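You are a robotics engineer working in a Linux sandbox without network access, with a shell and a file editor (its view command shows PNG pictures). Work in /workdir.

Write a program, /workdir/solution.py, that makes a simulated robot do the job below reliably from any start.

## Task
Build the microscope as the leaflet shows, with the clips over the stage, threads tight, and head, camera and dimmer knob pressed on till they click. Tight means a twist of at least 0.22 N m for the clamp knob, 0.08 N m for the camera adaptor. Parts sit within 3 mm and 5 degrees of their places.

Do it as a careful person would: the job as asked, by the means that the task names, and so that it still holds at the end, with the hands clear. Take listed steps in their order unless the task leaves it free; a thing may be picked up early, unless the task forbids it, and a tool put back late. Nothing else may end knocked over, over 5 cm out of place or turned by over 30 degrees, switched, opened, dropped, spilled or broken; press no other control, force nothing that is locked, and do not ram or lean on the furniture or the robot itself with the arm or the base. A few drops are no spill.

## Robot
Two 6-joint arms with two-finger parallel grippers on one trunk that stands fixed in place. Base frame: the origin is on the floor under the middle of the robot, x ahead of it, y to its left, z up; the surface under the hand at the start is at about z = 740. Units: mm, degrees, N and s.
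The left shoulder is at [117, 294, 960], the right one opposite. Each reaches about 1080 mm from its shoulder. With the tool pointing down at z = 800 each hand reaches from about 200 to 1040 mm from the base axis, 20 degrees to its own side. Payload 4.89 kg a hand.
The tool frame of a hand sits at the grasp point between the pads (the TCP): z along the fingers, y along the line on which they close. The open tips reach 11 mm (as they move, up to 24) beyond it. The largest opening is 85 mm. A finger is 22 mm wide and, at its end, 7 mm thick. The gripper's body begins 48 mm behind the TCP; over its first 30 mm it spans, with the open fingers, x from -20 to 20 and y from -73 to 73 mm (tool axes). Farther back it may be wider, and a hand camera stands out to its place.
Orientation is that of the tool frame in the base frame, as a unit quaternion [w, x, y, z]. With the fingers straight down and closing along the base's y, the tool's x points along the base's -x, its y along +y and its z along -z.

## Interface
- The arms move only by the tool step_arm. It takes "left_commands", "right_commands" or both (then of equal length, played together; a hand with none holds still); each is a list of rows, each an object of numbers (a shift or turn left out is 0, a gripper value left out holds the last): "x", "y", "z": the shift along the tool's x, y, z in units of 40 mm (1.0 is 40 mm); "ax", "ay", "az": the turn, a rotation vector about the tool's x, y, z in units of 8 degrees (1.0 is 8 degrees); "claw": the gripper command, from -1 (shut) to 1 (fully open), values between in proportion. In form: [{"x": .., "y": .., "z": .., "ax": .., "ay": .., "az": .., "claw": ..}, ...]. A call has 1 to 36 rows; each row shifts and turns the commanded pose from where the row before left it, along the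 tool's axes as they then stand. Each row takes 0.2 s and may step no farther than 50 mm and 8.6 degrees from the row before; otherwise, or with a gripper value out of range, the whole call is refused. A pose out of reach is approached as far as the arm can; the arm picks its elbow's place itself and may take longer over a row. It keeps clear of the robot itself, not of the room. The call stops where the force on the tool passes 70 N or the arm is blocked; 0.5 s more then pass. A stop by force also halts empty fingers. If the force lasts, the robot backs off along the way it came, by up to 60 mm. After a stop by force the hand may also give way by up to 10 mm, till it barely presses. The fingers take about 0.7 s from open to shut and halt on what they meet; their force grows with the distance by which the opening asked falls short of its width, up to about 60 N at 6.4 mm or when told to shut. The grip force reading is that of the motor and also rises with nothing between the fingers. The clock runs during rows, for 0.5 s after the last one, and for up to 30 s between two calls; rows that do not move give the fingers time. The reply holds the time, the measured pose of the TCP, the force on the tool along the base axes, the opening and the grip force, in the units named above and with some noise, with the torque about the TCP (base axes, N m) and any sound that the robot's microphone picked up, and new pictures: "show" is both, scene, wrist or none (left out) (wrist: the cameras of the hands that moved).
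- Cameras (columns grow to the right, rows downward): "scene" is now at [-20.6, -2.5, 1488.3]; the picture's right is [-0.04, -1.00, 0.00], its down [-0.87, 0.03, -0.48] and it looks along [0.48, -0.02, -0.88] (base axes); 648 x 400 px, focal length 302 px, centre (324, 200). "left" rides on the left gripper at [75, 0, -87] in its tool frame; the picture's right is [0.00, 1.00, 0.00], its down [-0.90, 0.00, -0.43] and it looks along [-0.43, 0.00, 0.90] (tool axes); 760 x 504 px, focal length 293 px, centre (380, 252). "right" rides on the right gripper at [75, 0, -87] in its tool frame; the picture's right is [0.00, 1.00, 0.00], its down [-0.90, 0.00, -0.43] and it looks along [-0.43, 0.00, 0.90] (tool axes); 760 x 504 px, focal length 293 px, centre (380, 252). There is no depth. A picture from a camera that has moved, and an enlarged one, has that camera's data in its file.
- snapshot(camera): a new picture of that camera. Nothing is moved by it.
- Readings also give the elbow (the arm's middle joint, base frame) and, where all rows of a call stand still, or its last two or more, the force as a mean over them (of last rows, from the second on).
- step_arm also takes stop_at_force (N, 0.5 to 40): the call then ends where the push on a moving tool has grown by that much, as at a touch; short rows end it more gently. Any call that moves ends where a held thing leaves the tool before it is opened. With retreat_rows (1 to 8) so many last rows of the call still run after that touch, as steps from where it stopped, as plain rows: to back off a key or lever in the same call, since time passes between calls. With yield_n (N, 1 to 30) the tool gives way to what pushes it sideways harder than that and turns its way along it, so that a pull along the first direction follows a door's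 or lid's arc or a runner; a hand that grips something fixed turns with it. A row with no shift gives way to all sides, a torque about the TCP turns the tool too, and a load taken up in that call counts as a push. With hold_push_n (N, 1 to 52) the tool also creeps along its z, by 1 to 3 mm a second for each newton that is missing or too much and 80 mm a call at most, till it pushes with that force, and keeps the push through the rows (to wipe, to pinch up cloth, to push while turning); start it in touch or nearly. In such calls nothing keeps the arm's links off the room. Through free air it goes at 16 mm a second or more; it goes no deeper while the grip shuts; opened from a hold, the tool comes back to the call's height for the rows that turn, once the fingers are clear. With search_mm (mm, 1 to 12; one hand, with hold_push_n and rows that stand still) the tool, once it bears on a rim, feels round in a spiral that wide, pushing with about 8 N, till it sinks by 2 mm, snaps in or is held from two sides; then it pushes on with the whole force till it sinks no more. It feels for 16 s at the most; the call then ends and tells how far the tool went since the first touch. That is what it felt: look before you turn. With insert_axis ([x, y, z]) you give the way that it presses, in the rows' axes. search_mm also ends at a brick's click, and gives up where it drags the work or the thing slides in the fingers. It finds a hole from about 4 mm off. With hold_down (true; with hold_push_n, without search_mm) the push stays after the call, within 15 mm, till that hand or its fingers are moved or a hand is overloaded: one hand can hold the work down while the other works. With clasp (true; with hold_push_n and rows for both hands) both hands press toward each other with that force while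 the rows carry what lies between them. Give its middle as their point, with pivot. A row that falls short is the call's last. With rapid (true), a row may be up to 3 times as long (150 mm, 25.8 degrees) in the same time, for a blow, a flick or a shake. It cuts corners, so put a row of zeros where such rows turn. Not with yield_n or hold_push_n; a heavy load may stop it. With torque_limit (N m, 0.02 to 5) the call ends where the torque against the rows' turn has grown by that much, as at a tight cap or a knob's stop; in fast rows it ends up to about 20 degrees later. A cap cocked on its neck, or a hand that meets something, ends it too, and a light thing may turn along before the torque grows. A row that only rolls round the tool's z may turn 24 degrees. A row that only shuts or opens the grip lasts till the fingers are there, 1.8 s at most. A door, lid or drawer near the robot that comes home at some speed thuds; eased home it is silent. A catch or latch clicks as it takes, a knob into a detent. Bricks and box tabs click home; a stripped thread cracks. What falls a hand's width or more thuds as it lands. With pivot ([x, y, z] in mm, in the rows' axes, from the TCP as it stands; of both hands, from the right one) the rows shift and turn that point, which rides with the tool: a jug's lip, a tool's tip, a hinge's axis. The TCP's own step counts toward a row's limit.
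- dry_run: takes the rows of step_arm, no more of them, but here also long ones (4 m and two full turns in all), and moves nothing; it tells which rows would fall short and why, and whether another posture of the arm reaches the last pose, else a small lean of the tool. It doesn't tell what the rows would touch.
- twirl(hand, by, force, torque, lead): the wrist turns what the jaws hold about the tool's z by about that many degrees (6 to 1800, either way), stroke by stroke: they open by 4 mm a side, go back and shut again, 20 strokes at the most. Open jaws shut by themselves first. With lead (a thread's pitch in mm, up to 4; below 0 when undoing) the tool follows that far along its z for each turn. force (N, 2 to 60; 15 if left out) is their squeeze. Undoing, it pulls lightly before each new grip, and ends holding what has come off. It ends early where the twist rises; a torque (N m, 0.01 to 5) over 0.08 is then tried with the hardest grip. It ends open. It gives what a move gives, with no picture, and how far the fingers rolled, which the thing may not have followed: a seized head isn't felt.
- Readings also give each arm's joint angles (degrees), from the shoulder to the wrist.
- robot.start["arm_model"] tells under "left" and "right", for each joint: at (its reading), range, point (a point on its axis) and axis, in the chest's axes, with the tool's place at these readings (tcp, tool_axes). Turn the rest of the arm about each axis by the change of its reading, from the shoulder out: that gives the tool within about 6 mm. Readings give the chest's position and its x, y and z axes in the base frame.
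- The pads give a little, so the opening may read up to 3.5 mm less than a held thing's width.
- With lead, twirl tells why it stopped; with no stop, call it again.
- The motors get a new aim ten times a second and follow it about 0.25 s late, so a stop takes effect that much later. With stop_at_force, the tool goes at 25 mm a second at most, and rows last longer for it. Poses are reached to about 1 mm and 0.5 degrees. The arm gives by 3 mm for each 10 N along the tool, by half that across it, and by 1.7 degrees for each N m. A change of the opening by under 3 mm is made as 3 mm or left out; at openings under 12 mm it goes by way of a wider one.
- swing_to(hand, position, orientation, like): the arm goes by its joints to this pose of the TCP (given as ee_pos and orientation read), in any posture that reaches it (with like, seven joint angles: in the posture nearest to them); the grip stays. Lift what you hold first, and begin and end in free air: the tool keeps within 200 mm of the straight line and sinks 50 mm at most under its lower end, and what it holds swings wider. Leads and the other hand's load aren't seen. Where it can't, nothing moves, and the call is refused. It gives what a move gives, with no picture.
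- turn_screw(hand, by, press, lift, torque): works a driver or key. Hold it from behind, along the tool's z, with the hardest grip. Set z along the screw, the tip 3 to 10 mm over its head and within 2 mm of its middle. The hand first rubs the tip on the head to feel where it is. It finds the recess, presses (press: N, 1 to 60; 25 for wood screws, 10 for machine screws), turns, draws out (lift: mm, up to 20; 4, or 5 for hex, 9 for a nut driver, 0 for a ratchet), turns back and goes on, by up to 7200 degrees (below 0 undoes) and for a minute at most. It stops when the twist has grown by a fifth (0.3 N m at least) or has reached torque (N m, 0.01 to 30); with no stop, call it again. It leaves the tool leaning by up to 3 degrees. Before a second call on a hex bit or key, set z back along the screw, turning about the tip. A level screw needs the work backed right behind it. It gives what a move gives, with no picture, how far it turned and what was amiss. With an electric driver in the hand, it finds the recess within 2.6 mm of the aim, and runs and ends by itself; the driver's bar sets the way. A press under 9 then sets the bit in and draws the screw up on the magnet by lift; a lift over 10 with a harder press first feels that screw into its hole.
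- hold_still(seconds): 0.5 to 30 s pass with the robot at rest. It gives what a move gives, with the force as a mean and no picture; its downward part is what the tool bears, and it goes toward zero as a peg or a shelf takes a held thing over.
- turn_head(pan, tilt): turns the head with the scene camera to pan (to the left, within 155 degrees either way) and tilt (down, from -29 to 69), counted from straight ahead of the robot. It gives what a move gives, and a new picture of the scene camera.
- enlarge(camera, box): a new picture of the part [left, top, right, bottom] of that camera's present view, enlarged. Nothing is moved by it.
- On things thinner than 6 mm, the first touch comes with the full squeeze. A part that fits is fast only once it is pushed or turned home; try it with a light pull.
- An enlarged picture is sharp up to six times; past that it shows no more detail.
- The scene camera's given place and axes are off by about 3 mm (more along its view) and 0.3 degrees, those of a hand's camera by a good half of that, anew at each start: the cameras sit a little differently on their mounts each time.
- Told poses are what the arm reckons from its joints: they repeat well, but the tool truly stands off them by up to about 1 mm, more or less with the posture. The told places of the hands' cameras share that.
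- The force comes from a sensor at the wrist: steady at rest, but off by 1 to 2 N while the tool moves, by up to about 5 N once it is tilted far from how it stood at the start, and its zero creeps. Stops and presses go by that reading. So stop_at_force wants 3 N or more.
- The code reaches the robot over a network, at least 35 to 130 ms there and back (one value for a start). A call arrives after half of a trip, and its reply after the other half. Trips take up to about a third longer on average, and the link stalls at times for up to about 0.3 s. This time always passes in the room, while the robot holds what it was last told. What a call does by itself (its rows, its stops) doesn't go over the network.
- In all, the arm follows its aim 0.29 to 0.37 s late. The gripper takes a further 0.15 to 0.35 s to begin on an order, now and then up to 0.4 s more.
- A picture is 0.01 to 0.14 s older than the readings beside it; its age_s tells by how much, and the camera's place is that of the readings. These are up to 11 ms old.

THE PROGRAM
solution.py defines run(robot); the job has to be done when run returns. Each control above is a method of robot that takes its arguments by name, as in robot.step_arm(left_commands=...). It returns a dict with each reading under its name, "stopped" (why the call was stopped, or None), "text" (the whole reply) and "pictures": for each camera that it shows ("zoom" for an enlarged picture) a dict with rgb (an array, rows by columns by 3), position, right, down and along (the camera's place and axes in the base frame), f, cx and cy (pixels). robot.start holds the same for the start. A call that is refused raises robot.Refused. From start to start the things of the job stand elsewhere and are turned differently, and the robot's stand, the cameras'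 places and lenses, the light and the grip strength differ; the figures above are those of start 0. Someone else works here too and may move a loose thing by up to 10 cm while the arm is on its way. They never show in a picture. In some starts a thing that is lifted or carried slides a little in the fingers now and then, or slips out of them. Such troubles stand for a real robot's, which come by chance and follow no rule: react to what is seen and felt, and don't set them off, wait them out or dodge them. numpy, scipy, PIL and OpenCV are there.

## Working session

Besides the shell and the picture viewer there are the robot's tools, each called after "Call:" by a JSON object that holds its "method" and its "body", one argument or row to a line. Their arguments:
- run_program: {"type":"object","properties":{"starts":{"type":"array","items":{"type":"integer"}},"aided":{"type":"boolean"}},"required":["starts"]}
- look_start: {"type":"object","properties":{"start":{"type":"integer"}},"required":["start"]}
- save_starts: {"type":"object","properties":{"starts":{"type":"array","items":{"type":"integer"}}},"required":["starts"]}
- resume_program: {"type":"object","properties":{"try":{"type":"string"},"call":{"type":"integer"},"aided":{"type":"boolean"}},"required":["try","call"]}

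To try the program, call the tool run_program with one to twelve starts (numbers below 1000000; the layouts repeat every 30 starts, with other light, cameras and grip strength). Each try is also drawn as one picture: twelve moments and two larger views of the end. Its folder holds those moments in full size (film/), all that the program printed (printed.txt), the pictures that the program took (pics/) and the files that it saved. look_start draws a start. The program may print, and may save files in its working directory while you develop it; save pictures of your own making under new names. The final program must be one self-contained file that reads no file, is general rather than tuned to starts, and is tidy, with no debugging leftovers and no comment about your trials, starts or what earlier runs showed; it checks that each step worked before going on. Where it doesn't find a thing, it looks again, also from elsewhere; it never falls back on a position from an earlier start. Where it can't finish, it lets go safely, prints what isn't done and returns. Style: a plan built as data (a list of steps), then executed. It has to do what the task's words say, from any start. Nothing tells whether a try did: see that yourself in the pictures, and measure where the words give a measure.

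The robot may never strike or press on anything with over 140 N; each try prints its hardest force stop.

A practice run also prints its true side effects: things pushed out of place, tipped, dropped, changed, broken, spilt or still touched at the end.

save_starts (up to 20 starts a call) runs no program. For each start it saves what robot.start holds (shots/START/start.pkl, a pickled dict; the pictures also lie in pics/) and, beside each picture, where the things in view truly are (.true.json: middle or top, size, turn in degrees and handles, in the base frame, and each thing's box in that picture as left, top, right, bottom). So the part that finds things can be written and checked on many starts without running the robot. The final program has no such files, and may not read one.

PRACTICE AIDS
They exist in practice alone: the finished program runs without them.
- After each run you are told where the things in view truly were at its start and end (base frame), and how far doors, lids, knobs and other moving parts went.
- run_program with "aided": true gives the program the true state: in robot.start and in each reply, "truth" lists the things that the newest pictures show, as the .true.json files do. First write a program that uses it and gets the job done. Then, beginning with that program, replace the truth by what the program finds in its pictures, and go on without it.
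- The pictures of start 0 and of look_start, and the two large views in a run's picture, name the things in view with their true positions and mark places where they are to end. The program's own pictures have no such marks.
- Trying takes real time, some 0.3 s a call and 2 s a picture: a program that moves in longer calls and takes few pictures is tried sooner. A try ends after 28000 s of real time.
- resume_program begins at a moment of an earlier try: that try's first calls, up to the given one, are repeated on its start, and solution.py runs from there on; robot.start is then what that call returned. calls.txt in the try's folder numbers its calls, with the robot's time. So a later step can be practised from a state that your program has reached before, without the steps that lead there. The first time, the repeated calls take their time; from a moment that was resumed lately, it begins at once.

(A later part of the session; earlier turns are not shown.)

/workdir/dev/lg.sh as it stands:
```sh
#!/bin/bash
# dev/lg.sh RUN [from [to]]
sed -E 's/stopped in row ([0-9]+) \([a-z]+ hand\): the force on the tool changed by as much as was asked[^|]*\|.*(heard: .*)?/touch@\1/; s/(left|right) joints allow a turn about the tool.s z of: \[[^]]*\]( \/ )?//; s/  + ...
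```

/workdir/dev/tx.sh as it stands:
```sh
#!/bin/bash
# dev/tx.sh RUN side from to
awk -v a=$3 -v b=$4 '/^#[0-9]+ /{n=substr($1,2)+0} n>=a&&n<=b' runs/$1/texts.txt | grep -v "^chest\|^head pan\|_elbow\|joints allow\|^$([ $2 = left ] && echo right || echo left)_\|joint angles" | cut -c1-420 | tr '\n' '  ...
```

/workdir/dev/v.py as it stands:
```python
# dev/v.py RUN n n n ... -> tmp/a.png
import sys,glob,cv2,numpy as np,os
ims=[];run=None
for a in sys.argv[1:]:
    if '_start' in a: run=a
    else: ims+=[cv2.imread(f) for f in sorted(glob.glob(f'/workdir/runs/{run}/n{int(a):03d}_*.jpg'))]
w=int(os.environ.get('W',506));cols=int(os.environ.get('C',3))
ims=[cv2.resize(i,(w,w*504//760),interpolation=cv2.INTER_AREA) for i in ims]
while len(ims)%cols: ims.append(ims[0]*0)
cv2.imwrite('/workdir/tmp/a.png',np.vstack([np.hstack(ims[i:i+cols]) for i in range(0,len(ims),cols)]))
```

```bash
cd /workdir; W=380 C=4 python dev/v.py 021_start71 120 121 122 123 124 128; bash dev/tx.sh 021_start71 right 868 890 | cut -c1-420
```

```text
#868 step_arm {} t: 1980.0 ee_pos: [321.2, -151.2, 806.1] orientation: [0.067, 0.853, -0.507, 0.105] force: [0.5, -1.1, -0.6] moment: [0.15, 0.02, -0.01] opening: 49.2 gripper_force: 0.1
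#869 step_arm {'stop_at_force': 8} t: 1982.0 ee_pos: [325.0, -157.7, 778.6] orientation: [0.067, 0.853, -0.507, 0.105] force: [0.3, -0.6, -0.1] moment: [0.11, 0.0, -0.01] opening: 49.2 gripper_force: 0.1
#870 step_arm {} t: 1984.5 ee_pos: [325.0, -158.4, 778.9] orientation: [0.067, 0.853, -0.507, 0.105] force: [0.4, -0.3, 0.0] mean force: [0.41, -0.45, 0.45] moment: [0.05, 0.03, 0.0] opening: 30.0 gripper_force: 5.4 stopped in row 3 (right hand): the held thing left the tool; the commanded pose is now the measured one
#871 step_arm {'stop_at_force': 8} t: 1986.5 ee_pos: [325.1, -158.2, 808.2] orientation: [0.067, 0.853, -0.507, 0.105] force: [0.1, -0.5, -0.3] moment: [0.07, -0.01, -0.02] opening: 30.0 gripper_force: 4.9
#872 step_arm {} t: 1988.5 ee_pos: [492.9, -155.2, 808.4] orientation: [0.067, 0.853, -0.507, 0.105] force: [0.2, -0.1, 0.1] moment: [0.03, -0.01, -0.01] opening: 30.0 gripper_force: 5.0
#873 step_arm {} t: 1992.6 ee_pos: [491.4, 72.0, 1030.8] orientation: [0.075, 0.826, -0.549, 0.107] force: [0.1, -1.3, 0.2] moment: [0.21, -0.02, 0.01] opening: 30.0 gripper_force: 4.7
#874 step_arm {} t: 1993.5 ee_pos: [488.9, 71.8, 1032.3] orientation: [0.075, 0.826, -0.549, 0.107] force: [0.7, -0.7, 0.6] moment: [0.14, 0.07, -0.02] opening: 30.0 gripper_force: 4.9
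#875 step_arm {} t: 1997.2 ee_pos: [488.9, 71.8, 1032.3] orientation: [0.075, 0.826, -0.549, 0.107] force: [0.6, -0.6, 0.3] moment: [0.12, 0.05, -0.01] opening: 30.0 gripper_force: 4.7
#876 step_arm {} t: 1998.2 ee_pos: [488.9, 71.8, 1032.3] orientation: [0.075, 0.826, -0.549, 0.107] force: [0.5, -0.6, 0.6] moment: [0.12, 0.05, -0.01] opening: 30.0 gripper_force: 4.8
#880 step_arm {'stop_at_force': 5} t: 2002.3 ee_pos: [488.9, 70.5, 1016.7] orientation: [0.07, 0.826, -0.549, 0.108] force: [-0.2, -0.8, -0.6] moment: [0.1, -0.06, 0.02] opening: 30.0 gripper_force: 4.9
#881 step_arm {'stop_at_force': 5} t: 2004.2 ee_pos: [488.6, 70.7, 1009.8] orientation: [0.072, 0.824, -0.553, 0.105] force: [-0.1, -0.7, 0.3] moment: [0.12, -0.04, 0.0] opening: 34.0 gripper_force: 24.3 stopped in row 6 (right hand): the force on the tool changed by as much as was asked; the commanded pose now lies on the row's line, as far along as the tool got
#882 step_arm {'hold_push_n': 10, 'search_mm': 3} t: 2022.2 ee_pos: [488.6, 72.9, 1001.2] orientation: [0.073, 0.83, -0.543, 0.106] force: [-1.2, -2.6, 8.7] mean force: [0.19, -0.91, 7.56] moment: [0.0, -0.02, -0.02] opening: 34.4 gripper_force: 31.2 the right tool went since the first touch: [-0.3, 2.3, -0.5]
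#883 step_arm {'stop_at_force': 14} t: 2023.7 ee_pos: [488.8, 74.2, 1000.4] orientation: [0.071, 0.826, -0.549, 0.107] force: [-2.2, -0.3, 20.6] moment: [0.03, -0.04, 0.05] opening: 34.4 gripper_force: 30.9
#884 step_arm {} t: 2026.3 ee_pos: [488.9, 74.3, 1000.4] orientation: [0.072, 0.826, -0.549, 0.108] force: [0.1, -0.6, -0.2] mean force: [0.11, -1.25, 0.55] moment: [0.1, -0.04, 0.0] opening: 41.2 gripper_force: 0.0
#885 step_arm {} t: 2027.9 ee_pos: [483.7, 83.9, 1033.7] orientation: [0.072, 0.826, -0.549, 0.108] force: [0.6, -0.9, -1.1] moment: [0.1, 0.04, -0.04] opening: 41.2 gripper_force: 0.0
#889 step_arm {} t: 2036.7 ee_pos: [483.8, 83.7, 1034.0] orientation: [0.072, 0.826, -0.549, 0.108] force: [0.1, -0.1, -0.6] moment: [0.01, -0.03, -0.02] opening: 41.2 gripper_force: 0.0
#890 step_arm {} t: 2037.7 ee_pos: [483.9, 83.7, 1033.9] orientation: [0.072, 0.826, -0.549, 0.108] force: [0.3, -0.2, -0.4] moment: [0.03, 0.01, -0.02] opening: 41.2 gripper_force: 0.0 
```

View /workdir/tmp/a.png

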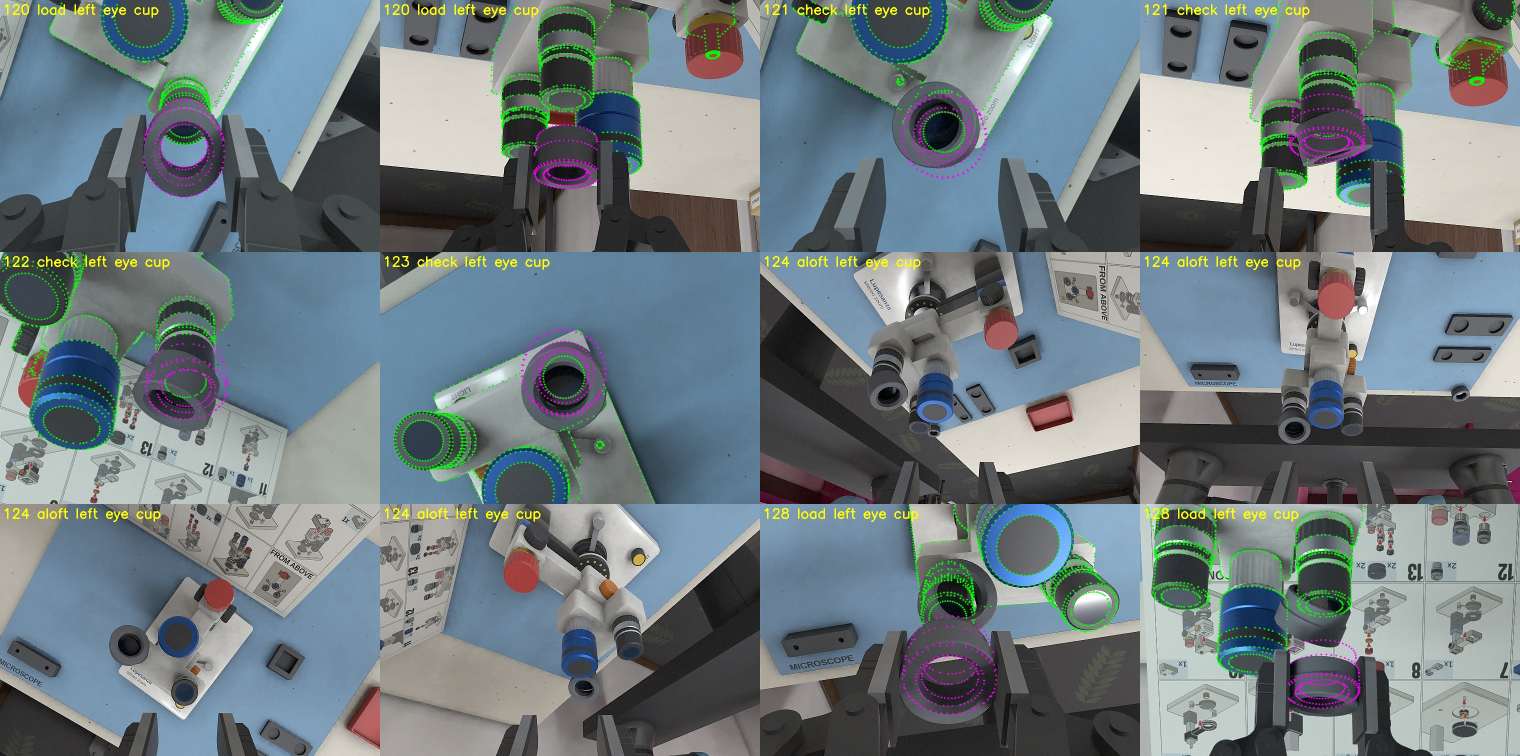

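```bash
cd /workdir; for r in runs/01[6-9]_* runs/021_*; do r=$(basename $r); [ -f runs/$r/log.txt ] || continue; echo "--- $r"; bash dev/lg.sh $r | awk '/^== 18 /,/^end/' | grep -E "^==| move | touch [0-9-]| searched| down |TROUBLE|pressed|colours|first touch" | sed -E 's/ +/ /g; s/^ [0-9]+s //; s/move (left|right) w 35 open 49.00 cost [0-9.]+ slants (\[[^]]*\]).*/M \1 \2/; s/# [0-9]+ step_arm 10 ([0-9]) \| the [a-z]+ tool went since the first touch: (\[[^]]*\]).*/s\1\2/; s/(touch|searched|down) ([0-9.-]+) .*/\1 \2/; s/== (1[89]).*/\n  \1:/; s/colours [0-9.-]+ /chk /' | tr '\n' ' ' | sed 's/  1\([89]\):/\n  1\1:/g' | cut -c1-420; echo; done 2>/dev/null | head -120
```

```text
--- 016_start10

--- 016_start11
 
  18: M left [1. 0.] touch 6.39 down 1.39  
  19: M left [1. 0.] touch 6.70  s3[-0.3, 0.5, -7.0] searched -2.89 down -3.39 

--- 016_start12
 
  18: M left [ 8. 30.] M left [0. 0.] touch 7.53  s3[-0.9, -1.0, -5.7] searched -1.07 down -1.27  
  19: M left [16. 15.] TROUBLE the eye cup slipped out of the left hand M right [7. 0.] touch 10.27  s3[0.0, 1.1, -6.3] searched 2.97 down 2.88  s6[2.8, -4.8, -2.0] searched 0.57 down 0.07 

--- 016_start7
 
  18: M right [14. 15.] TROUBLE the eye cup slipped out of the right hand M right [15. 15.] touch 7.58  s3[0.2, 0.0, -8.7] searched -3.19 down -3.39  
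  19: M right [15. 15.] touch 7.92  s3[0.1, -0.2, -10.7] searched -4.46 down -4.66 

--- 016_start8
 
  18: M left [21. 15.] touch 7.50  s3[1.5, 0.9, -0.1] searched -1.04 down -0.31  
  19: M left [16. 15.] touch 7.77  s3[0.0, -1.3, -6.6] searched -0.27 down -0.27 

--- 016_start9
 
  18: M right [0. 0.] touch 7.22  s3[0.1, 0.0, -5.6] searched -0.89 down -0.89  
  19: M left [16. 15.] touch 6.58  s3[0.0, 0.6, -6.3] searched -0.79 down -0.80 

--- 017_start10

--- 017_start14
 
  18: M left [17. 15.] TROUBLE the eye cup slipped out of the left hand M left [16. 15.] touch 6.99  s3[-0.4, -0.1, -7.2] searched -2.62 down -2.82 chk 0.22  
  19: M right [1. 0.] touch 6.93  s3[-1.5, -0.5, -0.1] searched -0.37 down 0.13 chk -0.06 

--- 017_start15
 
  18: M right [26. 0.] touch 8.18  s3[-0.3, -0.4, -7.6] searched -2.02 down -2.22 chk 0.09  
  19: M left [ 9. 15.] touch 8.01  s3[-0.3, 0.2, -13.6] searched -6.25 down -6.25 chk 0.06 

--- 017_start16
 
  18: M left [16. 15.] touch 6.83  s3[0.4, 0.0, -6.3] searched -1.26 down -1.26 chk -0.32  
  19: M left [16. 15.] touch 6.19 down -2.61 chk -0.32 

--- 017_start17
 
  18: M right [22. 15.] touch 8.29  s3[-0.1, -0.4, -8.4] searched -0.79 down -0.80 chk -0.04  
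  19: M left [13. 15.] touch 7.94  s3[-0.4, -0.5, -9.7] searched -2.95 down -3.05 chk 0.14 

--- 017_start7

--- 018_start10
 
  18: M right [15. 15.] touch 7.13  s3[0.1, -0.3, -17.1] searched -12.00 down -8.10 chk 0.05  
  19: M left [15. 15.] touch 7.68  s3[-0.3, 0.1, -13.8] searched -8.06 down -8.06 chk 0.12 

--- 018_start18

--- 018_start33
 
  18: M right [1. 0.] touch 8.48  s3[-0.2, -0.3, -7.6] searched -0.82 down -0.92 chk 1.76 pressed 3.35 [-2.8 1.3 -0.2] chk 1.12 pressed 0.35 [-2.7 1. 0.5] chk 0.06  
  19: M left [14. 15.] touch 7.26  s3[0.0, -0.1, -7.4] searched -1.85 down -1.95 chk -0.01 

--- 018_start39
 
  18: M right [0. 0.] touch 8.44  s3[-0.7, -1.4, 0.2] searched 0.14 down 0.34 chk 0.01  
  19: M left [1. 0.] touch 7.00  s3[-1.3, -0.9, 0.0] searched -0.99 down -0.60 chk 0.05 

--- 018_start44
 
  18: M left [16. 15.] touch 7.34  s3[-0.6, 2.0, -0.3] searched -0.95 down -1.36 chk -0.05  
  19: M right [1. 0.] touch 4.73 TROUBLE the eye cup slipped out of the right hand TROUBLE 'int' object has no attribute 'T' TROUBLE 'int' object has no attribute 'T' TROUBLE 'int' object has no attribute 'T' TROUBLE 'int' object has no attribute 'T' TROUBLE 'int' object has no attribute 'T' TROUBLE 'int' object has no attribute 'T' TROUBLE 'int' object has no attribute 'T' TROUBLE 'int' object has no attribute 'T' T

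--- 018_start7

--- 019_start18
 
  18: M right [15. 15.] touch 7.73  s3[-0.4, 0.1, -6.4] searched -0.26 down -0.25 chk 0.17  
  19: M right [0. 0.] touch 7.74  s3[2.5, -1.1, 0.1] searched -0.47 down -0.86 chk -0.21 

--- 019_start31
 
  18: M left [13. 15.] TROUBLE the eye cup slipped out of the left hand M left [13. 15.] touch 7.59  s3[-0.5, 1.7, -0.2] searched -0.42 down -0.29 chk -0.04  
  19: M right [0. 0.] touch 8.75  s3[1.6, -0.2, 0.3] searched -0.05 down 0.04 chk -0.46 

--- 019_start35

--- 019_start42
 
  18: M left [ 8. 30.] M left [1. 0.] touch 8.05  s3[-1.2, -1.0, 0.2] searched -0.15 down 0.45 chk -0.08  
  19: M left [15. 15.] touch 7.32  s3[-1.1, 1.5, 0.0] searched -0.89 down -0.50 chk 0.11 

--- 019_start44
 
  18: M left [16. 15.] TROUBLE test M left [1. 0.] touch 7.57  s3[-1.9, 0.5, -0.7] searched -1.44 down -0.94 chk -0.51  
  19: M right [1. 0.] TROUBLE test TROUBLE no eye cup is to be seen 

--- 019_start7
 
  18: M right [15. 15.] TROUBLE the fingers did not close on the eye cup as expected M right [15. 15.] TROUBLE the fingers did not close on the eye cup as expected M right [15. 15.] touch 6.31 down -0.29 chk -0.07  
  19: M right [15. 15.] touch 7.54  s3[2.3, -1.2, 0.3] searched 0.02 down -0.18 chk -0.23 

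--- 021_start70
 
  18: M right [15. 15.] TROUBLE the eye cup slipped out of the right hand M right [15. 15.] touch 7.80  s3[0.1, 2.1, -0.4] searched -0.93 down -1.61 chk 0.03  
  19: M left [15. 15.] TROUBLE the fingers did not close on the eye cup as expected M left [15. 15.] touch 7.44  s3[-0.5, -1.4, 0.1] searched -0.57 down -0.38 chk -0.13 

--- 021_start71
 
  18: M right [15. 15.] touch 7.91  s3[-0.3, 2.3, -0.5] searched -0.68 down -1.48 M left [0. 0.] touch 25.13  s3[0.2, -0.6, -7.5] searched 14.83  s6[3.0, 0.4, -4.0] searched 11.03 touch 20.63  s3[8.9, -4.9, -12.1] searched 7.67  s6[-2.4, -6.2, 3.7] searched 12.16 TROUBLE the left eye cup would not go in M left [0. 0.] touch 13.17  s3[-0.4, -1.0, -13.3] searched -0.83 down -3.72 M left [ 3. 15.] TROUBLE the eye cup sl
  19: M left [17. 15.] M left [45. 45.] M left [0. 0.] touch 7.57  s3[-0.1, 1.3, 0.2] searched -0.13 down 0.06 chk 0.07 

--- 021_start73
 
  18: M right [0. 0.] touch 7.66  s3[-1.0, 1.5, -0.2] searched -0.44 down 0.06 chk 0.11  
  19: M right [15. 15.] touch 7.58  s3[-1.8, -0.4, 0.0] searched -0.45 down -0.14 chk -0.10 

--- 021_start75
 
  18: M right [26. 0.] touch 8.60  s3[-1.1, -1.0, -5.5] searched 2.71 down 2.70  s6[0.9, 0.2, -4.6] TROUBLE the eye cup slipped out of the right hand chk 0.49 pressed 8.20 [-0.7 0.2 -0.1] chk -2.62 chk 0.32 pressed 7.21 [-1.3 1.4 0. ] chk 2.87 pressed 6.82 [-1. 0.6 0.4] chk 3.07 M left [8. 0.] touch 0.10 down -0.11 chk -0.45  
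```

```bash
cd /workdir; cat src/i_grasp.py
```

```text
# ---------------------------------------------------------------------------
# Choosing how to take a part, so that it can also be put where it belongs
# ---------------------------------------------------------------------------

ALL_ROUND = tuple(range(0, 180, 15))


@dataclass(eq=False)
class Hold:
    """Two opposite lines on a part that the pads may close on; they run along the z of the frame at."""
    width: float
    low: float
    high: float
    across: tuple = ALL_ROUND       # headings of the closing line
    at: np.ndarray = field(default_factory=shift)
    soft: bool = False              # it gives in the grip, so it is taken gently and in the middle of the pads
    cost: float = 0.0

    @property
    def closed(self):
        return self.width - (6.0 if self.soft else 8.0)

    def fits(self, opening, force):
        """Whether the fingers have stopped where this hold would stop them, and press on something."""
        return force > 1.0 and max(self.width - (10.0 if self.soft else 4.0), 0.5) < opening < self.width + 2.0

    def opened(self, more):
        return float(np.clip(self.width + more, 12, WIDEST))


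HOLDS = {
    "dimmer knob": [Hold(20, 0.5, 14.3)],
    "stage plate": [Hold(56, 1, 11.3)],
    "stage clip": [Hold(14.4, 26.3, 35.3), Hold(14, 14.5, 22.5, cost=1),
                   Hold(1.2, -4.3, 4.3, (90,), shift(28, 0, 23.7) @ SIDEWAYS, cost=2)],
    "long spacer": [Hold(34, 4, 38, (0, 90))],
    "ring light": [Hold(22, 1, 11, (90,), shift(52)), Hold(34, 2, 26, (90,), shift(COLUMN), cost=4),
                   Hold(34, 13, 26, (0,), shift(COLUMN), cost=6), Hold(10.4, 1, 11, (0,), shift(-23.5), cost=7)],
    "short spacer": [Hold(34, 2, 14, (0, 90))],
    "focus arm": [Hold(28, 2, 18, (90,), shift(52)), Hold(54.4, 2.5, 17.5, (90,), cost=3),
                  Hold(34, 21, 34, (0,), shift(COLUMN), cost=6), Hold(6.9, 2.5, 18, (0,), shift(-23.75), cost=8)],
    "column washer": [Hold(31.8, 0.6, 7.4), Hold(8, -15, 15, (90,), shift(z=4) @ SIDEWAYS, cost=15)],
    "clamp knob": [Hold(34.2, 2, 19.4)],
    "zoom body": [Hold(54, 45.5, 70.5, (0,)), Hold(40, 14, 41, (0, 90), cost=5),
                  Hold(65, 48, 68, (90,), shift(0, -5.5), cost=8)],
    "head": [Hold(40, 12, 38, (90,), shift(20)), Hold(74.5, 12, 38, (0,), shift(3.4), cost=1),
             *(Hold(30, 20, 48, (90,), shift(-16, 0, 25) @ turn(X, side), cost=6) for side in (90, -90))],
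    "camera adaptor": [Hold(28, 2, 23.5)],
    "camera": [Hold(36, 6, 34.6)],
    "eye tube": [Hold(28, 17, 37.4)],
    "eyepiece": [Hold(26, 16, 36)],
    "eye cup": [Hold(35, 8.1, 17.4, soft=True)],
}
STEEPEST = 62.0         # the most that the fingers may slant from straight down
BACK = 45.0             # how far behind its grasp the hand waits
WIDE, NARROW = 14, 6    # by how much the fingers open beyond a part's width


@cache
def bites(hold, slant):
    """Tool poses at one slant, the closing line along y, at which the pads cover enough of the hold; their costs."""
    reach = tip_reach(hold.width)
    aside = np.arange(-9, 12.1, 1.5) * np.sign(slant) if slant % 180 else [0.0]
    tips = np.array([(x, 0, z) for x in aside for z in np.arange(hold.low - 12, hold.high + 9, 1.0 + abs(slant) / 90)])
    poses = np.array([pointing(0, slant, tip) @ shift(z=-reach) for tip in tips])
    on_pad = apply(np.linalg.inv(poses), np.linspace(hold.low, hold.high, 40)[:, None] * Z) - (0, 0, reach)
    depth = np.minimum.reduce([11 - np.abs(on_pad[..., 0]), -on_pad[..., 2], 36 + on_pad[..., 2]])
    covered = np.clip(depth / 2.5, 0, 1).mean(1) * (hold.high - hold.low)
    off_centre = np.abs(on_pad[..., 0].mean(1)) * (0.5 if hold.soft else 0.02)
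    costs = hold.cost + 36 / np.clip(covered, 0.1, 16) + 0.03 * covered + off_centre
    return poses[covered > 3], costs[covered > 3]


def finger_ends(opening):
    return np.array([(x, side * (opening / 2 + y), tip_reach(opening) - back) for side in (1, -1) for y in (0, 6.4)
                     for x, back in ((-11, 2), (-8, 0), (0, 0), (8, 0), (11, 2))])


def slant_of(poses):
    return np.degrees(np.arccos(np.clip(-poses[..., 2, 2], -1, 1)))


def slant_cost(slant):
    return slant / 25 + (slant / 45) ** 2


def nearness(room, least, worth, far=12.0):
    return np.where(room < least, np.inf, worth / np.clip(room, 0.5, far) - worth / far)


@dataclass
class Move:
    """How an arm is to take a part (grasp: the tool in the part's frame) and where it is to put it."""
    arm: Arm
    hold: Hold
    grasp: np.ndarray
    opening: float
    start: np.ndarray
    goal: np.ndarray
    cost: float


class Planner:
    """Finds the cheapest way to take a part from one of some starts and put it at one of some goals."""

    def __init__(self, bench, part, starts, goals, rise, steepest=STEEPEST):
        self.arms, self.shape, self.rise, self.steepest = bench.arms, part.shape, rise, min(steepest + 3, STEEPEST)
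        self.starts, self.goals, self.mishaps = np.asarray(starts), np.asarray(goals), bench.mishaps
        others = bench.others(part)
        self.floor = [body for body in others if body.shape.materials[0] in (MAT, TABLE)]
        self.things = [*without(others, self.floor), *bench.stand]

    def _ways(self, hold, slant):
        """The sides from which a hold may be taken at this slant, and the least that each costs."""
        level = heading(self.starts[0, 2, :3]) * (hold.across == ALL_ROUND)     # one closing line is to be level
        ways = np.array([hold.at @ turn(Z, level + across + side) for across in hold.across for side in (-90, 90)])
        at_start, at_goal = (slant_of(T @ ways @ pointing(0, slant)) for T in (self.starts[0], self.goals[0]))
        fine = (at_start <= STEEPEST) & (at_goal <= self.steepest)
        return ways[fine], (slant_cost(at_start) + slant_cost(at_goal))[fine]

    def _grasps(self, hold, slant, ways):
        """For each way, the two best bites going by the fingers alone."""
        poses, costs = bites(hold, slant)
        grasps = ways[:, None] @ poses
        costs = np.tile(costs, (len(ways), 1))
        ends = apply(grasps.reshape(-1, 4, 4), finger_ends(hold.opened(NARROW)))
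        for places in (self.starts, self.goals):
            room = np.max([clearance(apply(T, ends), 0.0, self.floor + self.things, 12.0)
                           for T in places[::1 + len(places) // 5]], 0)
            costs += nearness(room, 0.7, 4.0).reshape(costs.shape)
        live = np.isfinite(costs)
        if live.any():
            room = clearance_at(np.linalg.inv(grasps[live]), self.shape.skin, 0.0, hand_parts(hold.width + 8)[:2], 4.0)
            costs[live] += nearness(room, 0.7, 5.0, 3.5)
        rows, best = np.arange(len(ways))[:, None], np.argsort(costs, axis=1)[:, :2]
        live = np.isfinite(costs[rows, best])
        return grasps[rows, best][live], bites(hold, slant)[1][best][live]

    def _hand_costs(self, stops, opening):
        """What the nearness of things costs at each row of stops (the first is the deepest)."""
        costs = np.zeros(len(stops[0]))
        for poses, bodies, least, worth in [(stops[0], self.floor, 0.7, 4.0), (stops[0], self.things, 1.0, 5.0),
                                            *((poses, self.things, 1.0, 2.0) for poses in stops[1:])]:
            live = np.flatnonzero(np.isfinite(costs))
            if len(live):
                costs[live] += nearness(hand_room(poses[live], opening, bodies, far=12.0), least, worth)
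        return costs

    def _arm_costs(self, arm, stops, costs):
        costs = costs + slant_cost(slant_of(stops[0])) + 0.002 * np.maximum(-arm.sign * stops[0][:, 1, 3] + 100, 0)
        for T in (T for unlucky, T in self.mishaps if unlucky is arm):
            costs += 3.0 * (np.linalg.norm(stops[0][:, :3] - T[:3], axis=1) < (0.4, 0.4, 0.4, 25)).all(1)
        for poses in (stops[0], stops[-1], stops[0] @ shift(z=-BACK - 15)):
            live = np.flatnonzero(np.isfinite(costs))
            if len(live):
                costs[live] += nearness(arm.elbow_room(poses[live], self.things + self.floor, alone=True), 4, 6.0, 35)
        return costs

    def _end(self, places, grasps, openings, rise):
        """Costs (arm, place, grasp) of having the hand there, and the opening that suits each."""
        poses = (places[:, None] @ grasps).reshape(-1, 4, 4)
        rounded = poses.reshape(-1, 16).round(3) + 0.0
        _, firsts, copies = np.unique(rounded, axis=0, return_index=True, return_inverse=True)
        poses, copies = poses[firsts], copies.reshape(len(places), -1)
        stops = [poses, poses @ shift(z=-18), poses @ shift(z=-BACK), shift(z=rise / 2) @ poses, shift(z=rise) @ poses]
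        choices = np.array([self._hand_costs(stops, opening) + k for k, opening in enumerate(openings)])
        costs = np.array([self._arm_costs(arm, stops, choices.min(0)) for arm in self.arms])
        return costs[:, copies], np.array(openings)[choices.argmin(0)][copies]

    def _try(self, hold, slant, ways):
        grasps, own = self._grasps(hold, slant, ways)
        if not len(grasps):
            return None
        room = clearance_at(np.linalg.inv(grasps), self.shape.skin, 0.0, hand_parts(hold.width + 8), 4.0)
        own = own + nearness(room, 0.7, 5.0, 3.5)
        picks, openings = self._end(self.starts, grasps, [hold.opened(WIDE), hold.opened(NARROW)], 30)
        live = np.flatnonzero(np.isfinite(picks.min((0, 1)) + own))
        if not len(live):
            return None
        grasps, picks, openings = grasps[live], picks[..., live] + own[live], openings[:, live]
        puts = self._end(self.goals, grasps, [hold.opened(NARROW)], self.rise)[0]
        totals = picks.min(1)[:, None] + puts
        for k, arm in enumerate(self.arms):
            totals[k] += 0.3 * arm.parked + 0.3 * np.linalg.norm(
                (self.goals[:, None] @ grasps)[..., :2, 0]
                - (self.starts[picks[k].argmin(0)] @ grasps)[:, :2, 0], axis=-1)
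        k, goal, grasp = np.unravel_index(np.argmin(totals), totals.shape)
        start = picks[k, :, grasp].argmin()
        return Move(self.arms[k], hold, grasps[grasp], openings[start, grasp], self.starts[start], self.goals[goal],
                    totals[k, goal, grasp])

    def best(self):
        """The best Move, or None."""
        options = []
        for hold, slant in itertools.product(HOLDS[self.shape.name], range(-165, 181, 15)):
            ways, costs = self._ways(hold, slant)
            if len(ways) and len(bites(hold, slant)[1]):
                options.append((costs.min() + bites(hold, slant)[1].min(), hold, slant, ways))
        best = None
        for bound, *option in sorted(options, key=lambda option: option[0]):
            if best is not None and bound > best.cost - 0.7:
                break
            move = self._try(*option)
            if move is not None and move.cost < (math.inf if best is None else best.cost):
                best = move
        return best
```

```bash
cd /workdir; cat src/h_bench.py
```

```text
# ---------------------------------------------------------------------------
# Keeping track of what lies on the bench
# ---------------------------------------------------------------------------

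TABLE_TOP = 740.0
FAINT = 0.15        # a fit with less support than this is chance
ON_THE_MAT = {"table": shift(115), "leaflet": shift(79, 90, 10), "wall": shift(-100, 670)}
FITTINGS = ("clip rack", "tube rack", "eyepiece rack", "head rack", "scrap tray")
LARGE = ("head", "focus arm", "ring light", "zoom body", "stage plate", "long spacer")


def upright(T):
    return pose(turn(Z, heading(T[:3, 0]))[:3, :3], T[:3, 3])


def level(shifts, turns):
    """The slack of something that stays level and at its height."""
    return slack((shifts, shifts, 0.01), (0.01, 0.01, turns))


def base_poses(search, near, within):
    """The likeliest poses of the microscope's base, which has the same outline half a turn round."""
    shape = KIT["base"]
    bodies = [guess.body for _ in range(2) for guess in search.guesses(shape, near, within)[:3]]
    poses = np.array([turned(body.T, turn(Z, yaw), body.middle) for body in bodies for yaw in (0, 180)])
    poses, scores = search.climb(shape, poses, np.geomspace(18, 1.5, 18), 20, 48)
    return poses[np.argsort(-scores)[:6]]


def ledge(point):
    """A level top that stands in for whatever bears a part up at this point."""
    return Body(KIT["mat"], shift(*point) @ shift(z=-10))


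class Bench(Rig):
    """The robot's picture of the bench: furniture, loose parts and the parts that are built in."""

    def __init__(self, robot):
        super().__init__(robot)
        self.furniture, self.loose, self.built = [], [], {}
        self.mishaps = []       # arms and tool poses at which something went wrong

    @property
    def bodies(self):
        return [*self.furniture, *self.built.values(), *self.loose]

    @property
    def base(self):
        return self.built["base"]

    @property
    def middle(self):
        return self.furniture[0].T[:3, 3] - 50 * X

    def others(self, part):
        return [body for body in self.bodies if body is not part]

    def tops(self):
        return [*self.furniture, self.base]

    def aloft(self, part):
        return part.bounds[0][2] > self.base.T[2, 3] + DECK + 25

    def clear_the_view(self):
        for arm in self.arms:
            arm.park()

    def _furnish(self, mat):
        self.furniture = [Body(KIT["mat"], mat), *(Body(KIT[name], mat @ T) for name, T in ON_THE_MAT.items())]

    def _mat_in(self, view):
        """The pose of the blue patches that together have the size of the mat, if there are such."""
        evidence = Evidence(view, TABLE_TOP)
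        blue = cv2.morphologyEx(evidence.mat.astype(np.uint8), cv2.MORPH_OPEN, np.ones((2, 2)))
        labels = cv2.connectedComponents(cv2.dilate(blue, np.ones((5, 5))))[1] * blue
        counts, patches = np.bincount(labels[labels > 0], minlength=1), []
        for label in np.argsort(-counts)[:min((counts > 40).sum(), 8)]:
            rays = evidence.rays(np.flatnonzero(labels == label))
            patches.append((view.eye + rays * ((TABLE_TOP + 10 - view.eye[2]) / rays[:, 2:]))[:, :2].astype(np.float32))
        for count in (1, 2, 3):
            for chosen in itertools.combinations(patches, count):
                centre, size, yaw = cv2.minAreaRect(np.concatenate(chosen))
                if np.allclose(sorted(size), (550, 630), rtol=0.12):
                    return shift(*centre, TABLE_TOP) @ turn(Z, wrap(yaw, 90))
        return None

    def find_base(self):
        for arm in self.arms:
            arm.slide(moved(arm.aim, max(0.0, 1150 - arm.aim[2, 3]) * Z), 200)
        self.clear_the_view()
        for x, y in ((450, 0), (600, 0), (450, 250), (450, -250)):
            view = self.face(np.array([x, y, TABLE_TOP]))
            mat = self._mat_in(view)
            if mat is None:
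                continue
            self._furnish(mat)
            views = [view, self.picture(self.head, np.eye(4), self.middle, 480)]
            search, shape = Search(views, self.furniture), KIT["base"]
            fits = [fit_edges(shape, T, views[1:], (), 8, slack((20, 20, 0.5), (0.1, 0.1, 10)))
                    for T in base_poses(search, self.middle, 200)]
            fit = max(fits, key=lambda fit: fit.support * search.rate(Body(shape, fit.T)).score)
            if fit.support > FAINT and search.rate(Body(shape, fit.T)).merit > Search.FAIR:
                self.built["base"] = Body(shape, fit.T)
                return
        raise Trouble("the microscope's base is not to be seen")

    def find_microscope(self):
        """Move all that is built to where the head's camera shows it now."""
        self.clear_the_view()
        near, built = self.base.middle, list(self.built.values())
        views = [self.face(near), self.picture(self.head, np.eye(4), near + 60 * Z, 480)]
        search = Search(views, self.furniture)
        motions = [np.eye(4)] + [upright(T) @ inverse(shift(z=T[2, 3] - self.base.T[2, 3]) @ self.base.T)
                                 for T in base_poses(search, near, 150)]
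        fits = [fit_motion([Body(body.shape, motion @ body.T) for body in built], views[1:], (), 10.0, level(20, 10),
                           apply(motion, near), most=150) for motion in motions]
        fit, motion = max(zip(fits, motions), key=lambda pair: pair[0].support)
        self.note("microscope", [round(f.support, 2) for f in fits], apply(fit.T @ motion, near) - near)
        if fit.support > 1.3 * fits[0].support:
            for body in built:
                body.T = upright(fit.T @ motion @ body.T)

    def viewpoints(self, arm, point, distance, wishes):
        """Tool poses that look at a point, nearest to the wished (yaw, lean) first, with what each costs."""
        choices = [(yaw + more_yaw, lean + more_lean, distance + farther,
                    abs(more_yaw) / 25 + abs(more_lean) / 12 + farther / 30)
                   for yaw, lean in wishes for more_yaw in (0, -25, 25) for more_lean in (0, -12, 12)
                   for farther in (0, 40, 90)]
        poses = np.array([arm.facing(point, *choice[:3]) for choice in choices])
        return poses, np.array([choice[3] for choice in choices])

    def go_to_best(self, arm, poses, costs):
        """Go to the cheapest of the poses that is clear; False if there is none."""
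        poses = poses[np.argsort(costs, kind="stable")[:120]]
        return any(arm.follow(arm.route(T, margins=(18,))) for T in poses[arm.room(poses) > 20][:5])

    def go_look(self, arm, poses, costs, point, span):
        return arm.look(point, span) if self.go_to_best(arm, poses, costs) else None

    def calibrate(self):
        """Find how each hand's camera sits, from close pictures of the base from all sides."""
        seen, self.loose = [], [Body(KIT["unseen parts"], self.furniture[1].T)]
        deck = apply(self.base.T, (-15, 0, DECK))
        for arm in self.arms:
            arm.other.park()
            arm.camera.mount = np.eye(4)
            wishes = [(yaw * arm.sign, lean) for yaw, lean in
                      ((-170, 20), (-90, 35), (-90, -20), (0, -20), (20, 15), (90, 30))]
            views = [self.go_look(arm, *self.viewpoints(arm, deck, 190, [wish]), deck, 170) for wish in wishes]
            base = Body(self.base.shape, self.base.T)
            if fit_mounts([base], [view for view in views if view], [], 8.0) < 0.3:
                raise Trouble(f"the {arm.side} hand's camera doesn't show the base as expected")
            seen.append(base.T)
        if gap(*seen)[0] > 6:
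            raise Trouble("the hands' cameras don't agree on where the base stands")
        self.base.T = upright(between(*seen, [0.5])[0])

    def survey(self):
        """Pictures of the whole bench: from the head, and from both hands from several sides."""
        self.clear_the_view()
        self.face(self.middle)
        views = [self.picture(self.head, np.eye(4), self.middle + (x, y, 0), 360)
                 for x in (-130, 130) for y in (-240, 240)]
        for arm in self.arms:
            stops = [(-30, 110, -90), (-10, 320, -90), (-130, 300, 0), (-120, 100, 0), (-20, 330, 90), (-20, 120, 90)]
            for x, y, yaw in stops + [(150, 230, 90), (140, 280, -45)] * (arm.side == "right"):
                point = self.middle + (x, y * arm.sign, 20)
                views.append(self.go_look(arm, *self.viewpoints(arm, point, 310, [(yaw * arm.sign, 0)]), point, 330))
            arm.park()
        return [view for view in views if view]

    def _settle_furniture(self, views):
        """With the base known, find how the head's camera sits and where the mat's edges are."""
        tiles = [view for view in views if view.camera is self.head]
        fit_mounts([], tiles, [], 6.0, fixed=[self.base])
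        mat = self.furniture[0]
        mat = moved(mat.T, (self.base.T[2, 3] - 10 - mat.T[2, 3]) * Z)
        self._furnish(fit_edges(KIT["mat"], mat, views, [self.base, self.furniture[2]], 12, level(20, 3)).T)

    def _find_fittings(self, views):
        """Racks and tray stay where they are; the head's rack doesn't show while the head stands on it."""
        shapes, search = [KIT[name] for name in FITTINGS + LARGE], Search(views, self.tops())
        found = {guess.body.shape.name: guess.body for guess in search.find(shapes, self.tops(), self.middle, 450)
                 if guess.merit > Search.FAIR + 0.1}
        if "head" in found and "head rack" not in found:
            head = upright(found["head"].T)
            found["head rack"] = Body(KIT["head rack"], moved(head, (self.base.T[2, 3] - head[2, 3]) * Z))
        self.furniture += [found[name] for name in FITTINGS if name in found]

    def take_stock(self, names, views=(), spurned=()):
        """Find the named parts, wherever they lie but where the spurned are; those that don't show are left out."""
        self.loose = [Body(KIT["unseen parts"], self.furniture[1].T)]
        views = [*views, *self.survey()]
        if len(self.furniture) == 1 + len(ON_THE_MAT):
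            self._settle_furniture(views)
            self._find_fittings(views)
        search, fixed, sure = Search(views, self.tops()), [*self.furniture, *self.built.values(), *spurned], []
        for attempt, within in enumerate((450, 550, 650)):
            missing = without([KIT[name] for name in names], [body.shape for body in sure])
            guesses = search.find(missing, fixed + sure, self.middle, within)
            self.loose = sure + [righted(guess.body) for guess in guesses]
            sure += [guess.body for guess in guesses if guess.merit > Search.FAIR + 0.05]
            if len(sure) == len(names) or attempt == 2 or attempt == 1 and len(self.loose) == len(names):
                return
            search.assume(fixed + sure)
            for spot in search.spots(self.middle, within, len(names) - len(sure) + 2 * attempt):
                search.add(self.look_round(spot, 2, 230, 240))

    def nearest_arm(self, point):
        return self.arms[0] if point[1] > 0 else self.arms[1]

    def look_round(self, point, count, distance, span, arm=None, eyes=(), part=None):
        """Close pictures of a point from sides that differ from one another and from the given eyes."""
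        arm = arm or self.nearest_arm(point)
        arm.other.park()
        poses = np.array([arm.facing(point, yaw, lean, distance + farther) for yaw in range(0, 360, 30)
                          for lean in (-20, 5, 30) for farther in (0, 50)])
        q = arm.joints(poses)
        sights = (poses @ arm.camera.seat)[:, :3, 3] - point
        lines = point + np.linspace(0.12, 1, 12)[:, None] * sights[:, None]
        blocked = clearance(lines, 8.0, self.others(part), 1.0) < 0
        views, eyes = [], list(eyes)
        for _ in range(count):
            alike = sum(np.maximum(45 - np.degrees(np.arccos((unit(sights) @ unit(eye - point)).clip(-1, 1))), 0)
                        for eye in eyes)
            costs = (np.abs(q - arm.joints(arm.aim[None])).max(1) / 60 + np.linalg.norm(sights, axis=1) / 50
                     + 4 * blocked + alike / 6)
            view = self.go_look(arm, poses, costs, point, span)
            if view is not None:
                views.append(view)
                eyes.append(view.eye)
        return views

    def watch(self, worker, marks, stops):
        """Put the other hand where it sees the marks from the side, clear of a hand that will go to the stops."""
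        arm, point = worker.other, marks.mean(0)
        poses = np.array([arm.facing(point, yaw, lean, distance, 0.45) for yaw in range(0, 360, 15)
                          for lean in (15, 30, 45) for distance in (240, 310, 400)])
        poses = poses[arm.elbow_room(poses, [body for T in stops for body in worker.bodies(T)]) > 15]
        if len(poses):
            eyes = (poses @ arm.camera.seat)[:, :3, 3]
            lines = marks[:, None] + np.geomspace(5, 220, 24)[:, None] * unit(eyes[:, None] - marks)[:, :, None]
            hidden = clearance(lines.reshape(-1, 24, 3), 1.0, self.bodies + worker.bodies(), 1.0) < 0
            alike = unit(eyes - point) @ unit((worker.tool @ worker.camera.seat)[:3, 3] - point)
            costs = (10 * hidden.reshape(len(poses), -1).mean(1) + 5 * alike ** 2 + 2 * unit(eyes - point)[:, 2] ** 2
                     + np.linalg.norm(eyes - point, axis=1) / 120
                     + np.abs(arm.joints(poses) - arm.joints(arm.aim[None])).max(1) / 150)
            with suppress(Trouble):
                if self.go_to_best(arm, poses, costs):
                    return
        arm.park()

    def track(self, views, screens, point, within, reach, prior):
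        """Move the microscope, as far as it is built, to where the views show it."""
        fit = fit_motion(list(self.built.values()), views, screens, reach, prior, point, within)
        self.note("track", fit.support, fit.count, apply(fit.T, point) - point, rotvec(fit.T)[2])
        if fit.support > FAINT:
            for body in self.built.values():
                body.T = upright(fit.T @ body.T)
        return fit

    def line_up(self, view, screens, point):
        """Shift a view so that it shows the microscope round a point where that is known to be."""
        fit = fit_motion(list(self.built.values()), [view], screens, 3.0, slack(1.2, 0.1), point, 70)
        self.note("line up", fit.support, fit.count, apply(fit.T, point) - point)
        if fit.support > FAINT:
            view.told = inverse(fit.T) @ view.told
        return view

    def seek(self, part):
        """Look for a part near where it was; False if it doesn't show there."""
        near = np.append(part.middle[:2], TABLE_TOP + 20)
        self.loose = [*without(self.loose, [part]), Body(KIT["unseen parts"], self.furniture[1].T)]
        try:
            views = self.look_round(near, 4, 290, 320, part=self.loose[-1])
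        finally:
            self.loose[-1] = part
        guesses = views and Search(views, self.tops()).find([part.shape], self.others(part), near, 150)
        if guesses:
            part.T = righted(guesses[0].body).T
        return bool(guesses)

    def seek_aloft(self, part):
        """Look for a part on the microscope's own ledges; False if it doesn't show there."""
        top = max(body.bounds[1][2] for body in self.built.values())
        near = np.append(apply(self.base.T, (35, 0, 0))[:2], top - 40)
        views = self.look_round(near, 4, 260, 260, part=part)
        if not views:
            return False
        search, guesses = Search(views, [ledge(near)]), []
        search.assume(self.others(part))
        for height in np.arange(top, self.base.T[2, 3] + DECK + 25, -14):
            search.ground = Ground([ledge((*near[:2], height))])
            guesses += search.guesses(part.shape, near, 90)[:2]
        guesses = [guess for guess in guesses if guess.merit > Search.FAIR and guess.views > 1.2
                   and self.aloft(guess.body) and not any(map(guess.body.overlaps, self.built.values()))]
        self.note("aloft", [(g.body.middle.round(), round(g.merit, 2), round(g.score), round(g.views, 1)) for g in sorted(guesses, key=lambda g: -g.score)[:4]], views=views, bodies=[g.body for g in sorted(guesses, key=lambda g: -g.score)[:1]])
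        if guesses:
            part.T = righted(max(guesses, key=lambda guess: guess.score).body).T
        return bool(guesses)

    def recognise(self, part, views):
        """Put a loose part where close pictures show it; False if they don't show it about there."""
        shape, screens = part.shape, [body for body in self.others(part) if body.near(part, 60)]
        search = Search(views, [ledge((*part.middle[:2], part.bounds[0][2]))] if self.aloft(part) else self.tops())
        search.assume(self.others(part))

        def tried(T, reach=3.0, prior=None):
            fit = fit_edges(shape, T, views, screens, reach, prior)
            return fit, search.rate(Body(shape, fit.T))

        tries = [tried(body.T) for body in search.rivals(part)[:6]]
        if not tries:
            return False
        fit, guess = max(tries, key=lambda pair: pair[0].support * pair[1].score * (3.5 + pair[0].T[2, 2]))
        end_for_end = turned(fit.T, turn(fit.T[:3, 0], 180), apply(fit.T, shape.balance))
        other_fit, other = tried(end_for_end, 4.0)
        if not shape.flips and other.merit > 1.15 * guess.merit and other_fit.support > 0.75 * fit.support:
            fit, guess = other_fit, other
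        other_fit, other = tried(search.rested(guess.body), 3.0, slack(20, (1, 1, 30)))
        if other.merit * other_fit.support > 0.92 * guess.merit * fit.support:
            fit, guess = other_fit, other
        self.note("recognised", fit.support, guess.merit, guess.views, fit.count)
        mirrors = (shape.materials == STEEL).all() and fit.support > 0.28       # then its colours tell little
        if (guess.views < 0.8 or guess.merit < (Search.POOR if mirrors else 0.12)
                or fit.support < (0.18 if len(views) > 3 else 0.21)):
            return False
        part.T = fit.T
        return True
```

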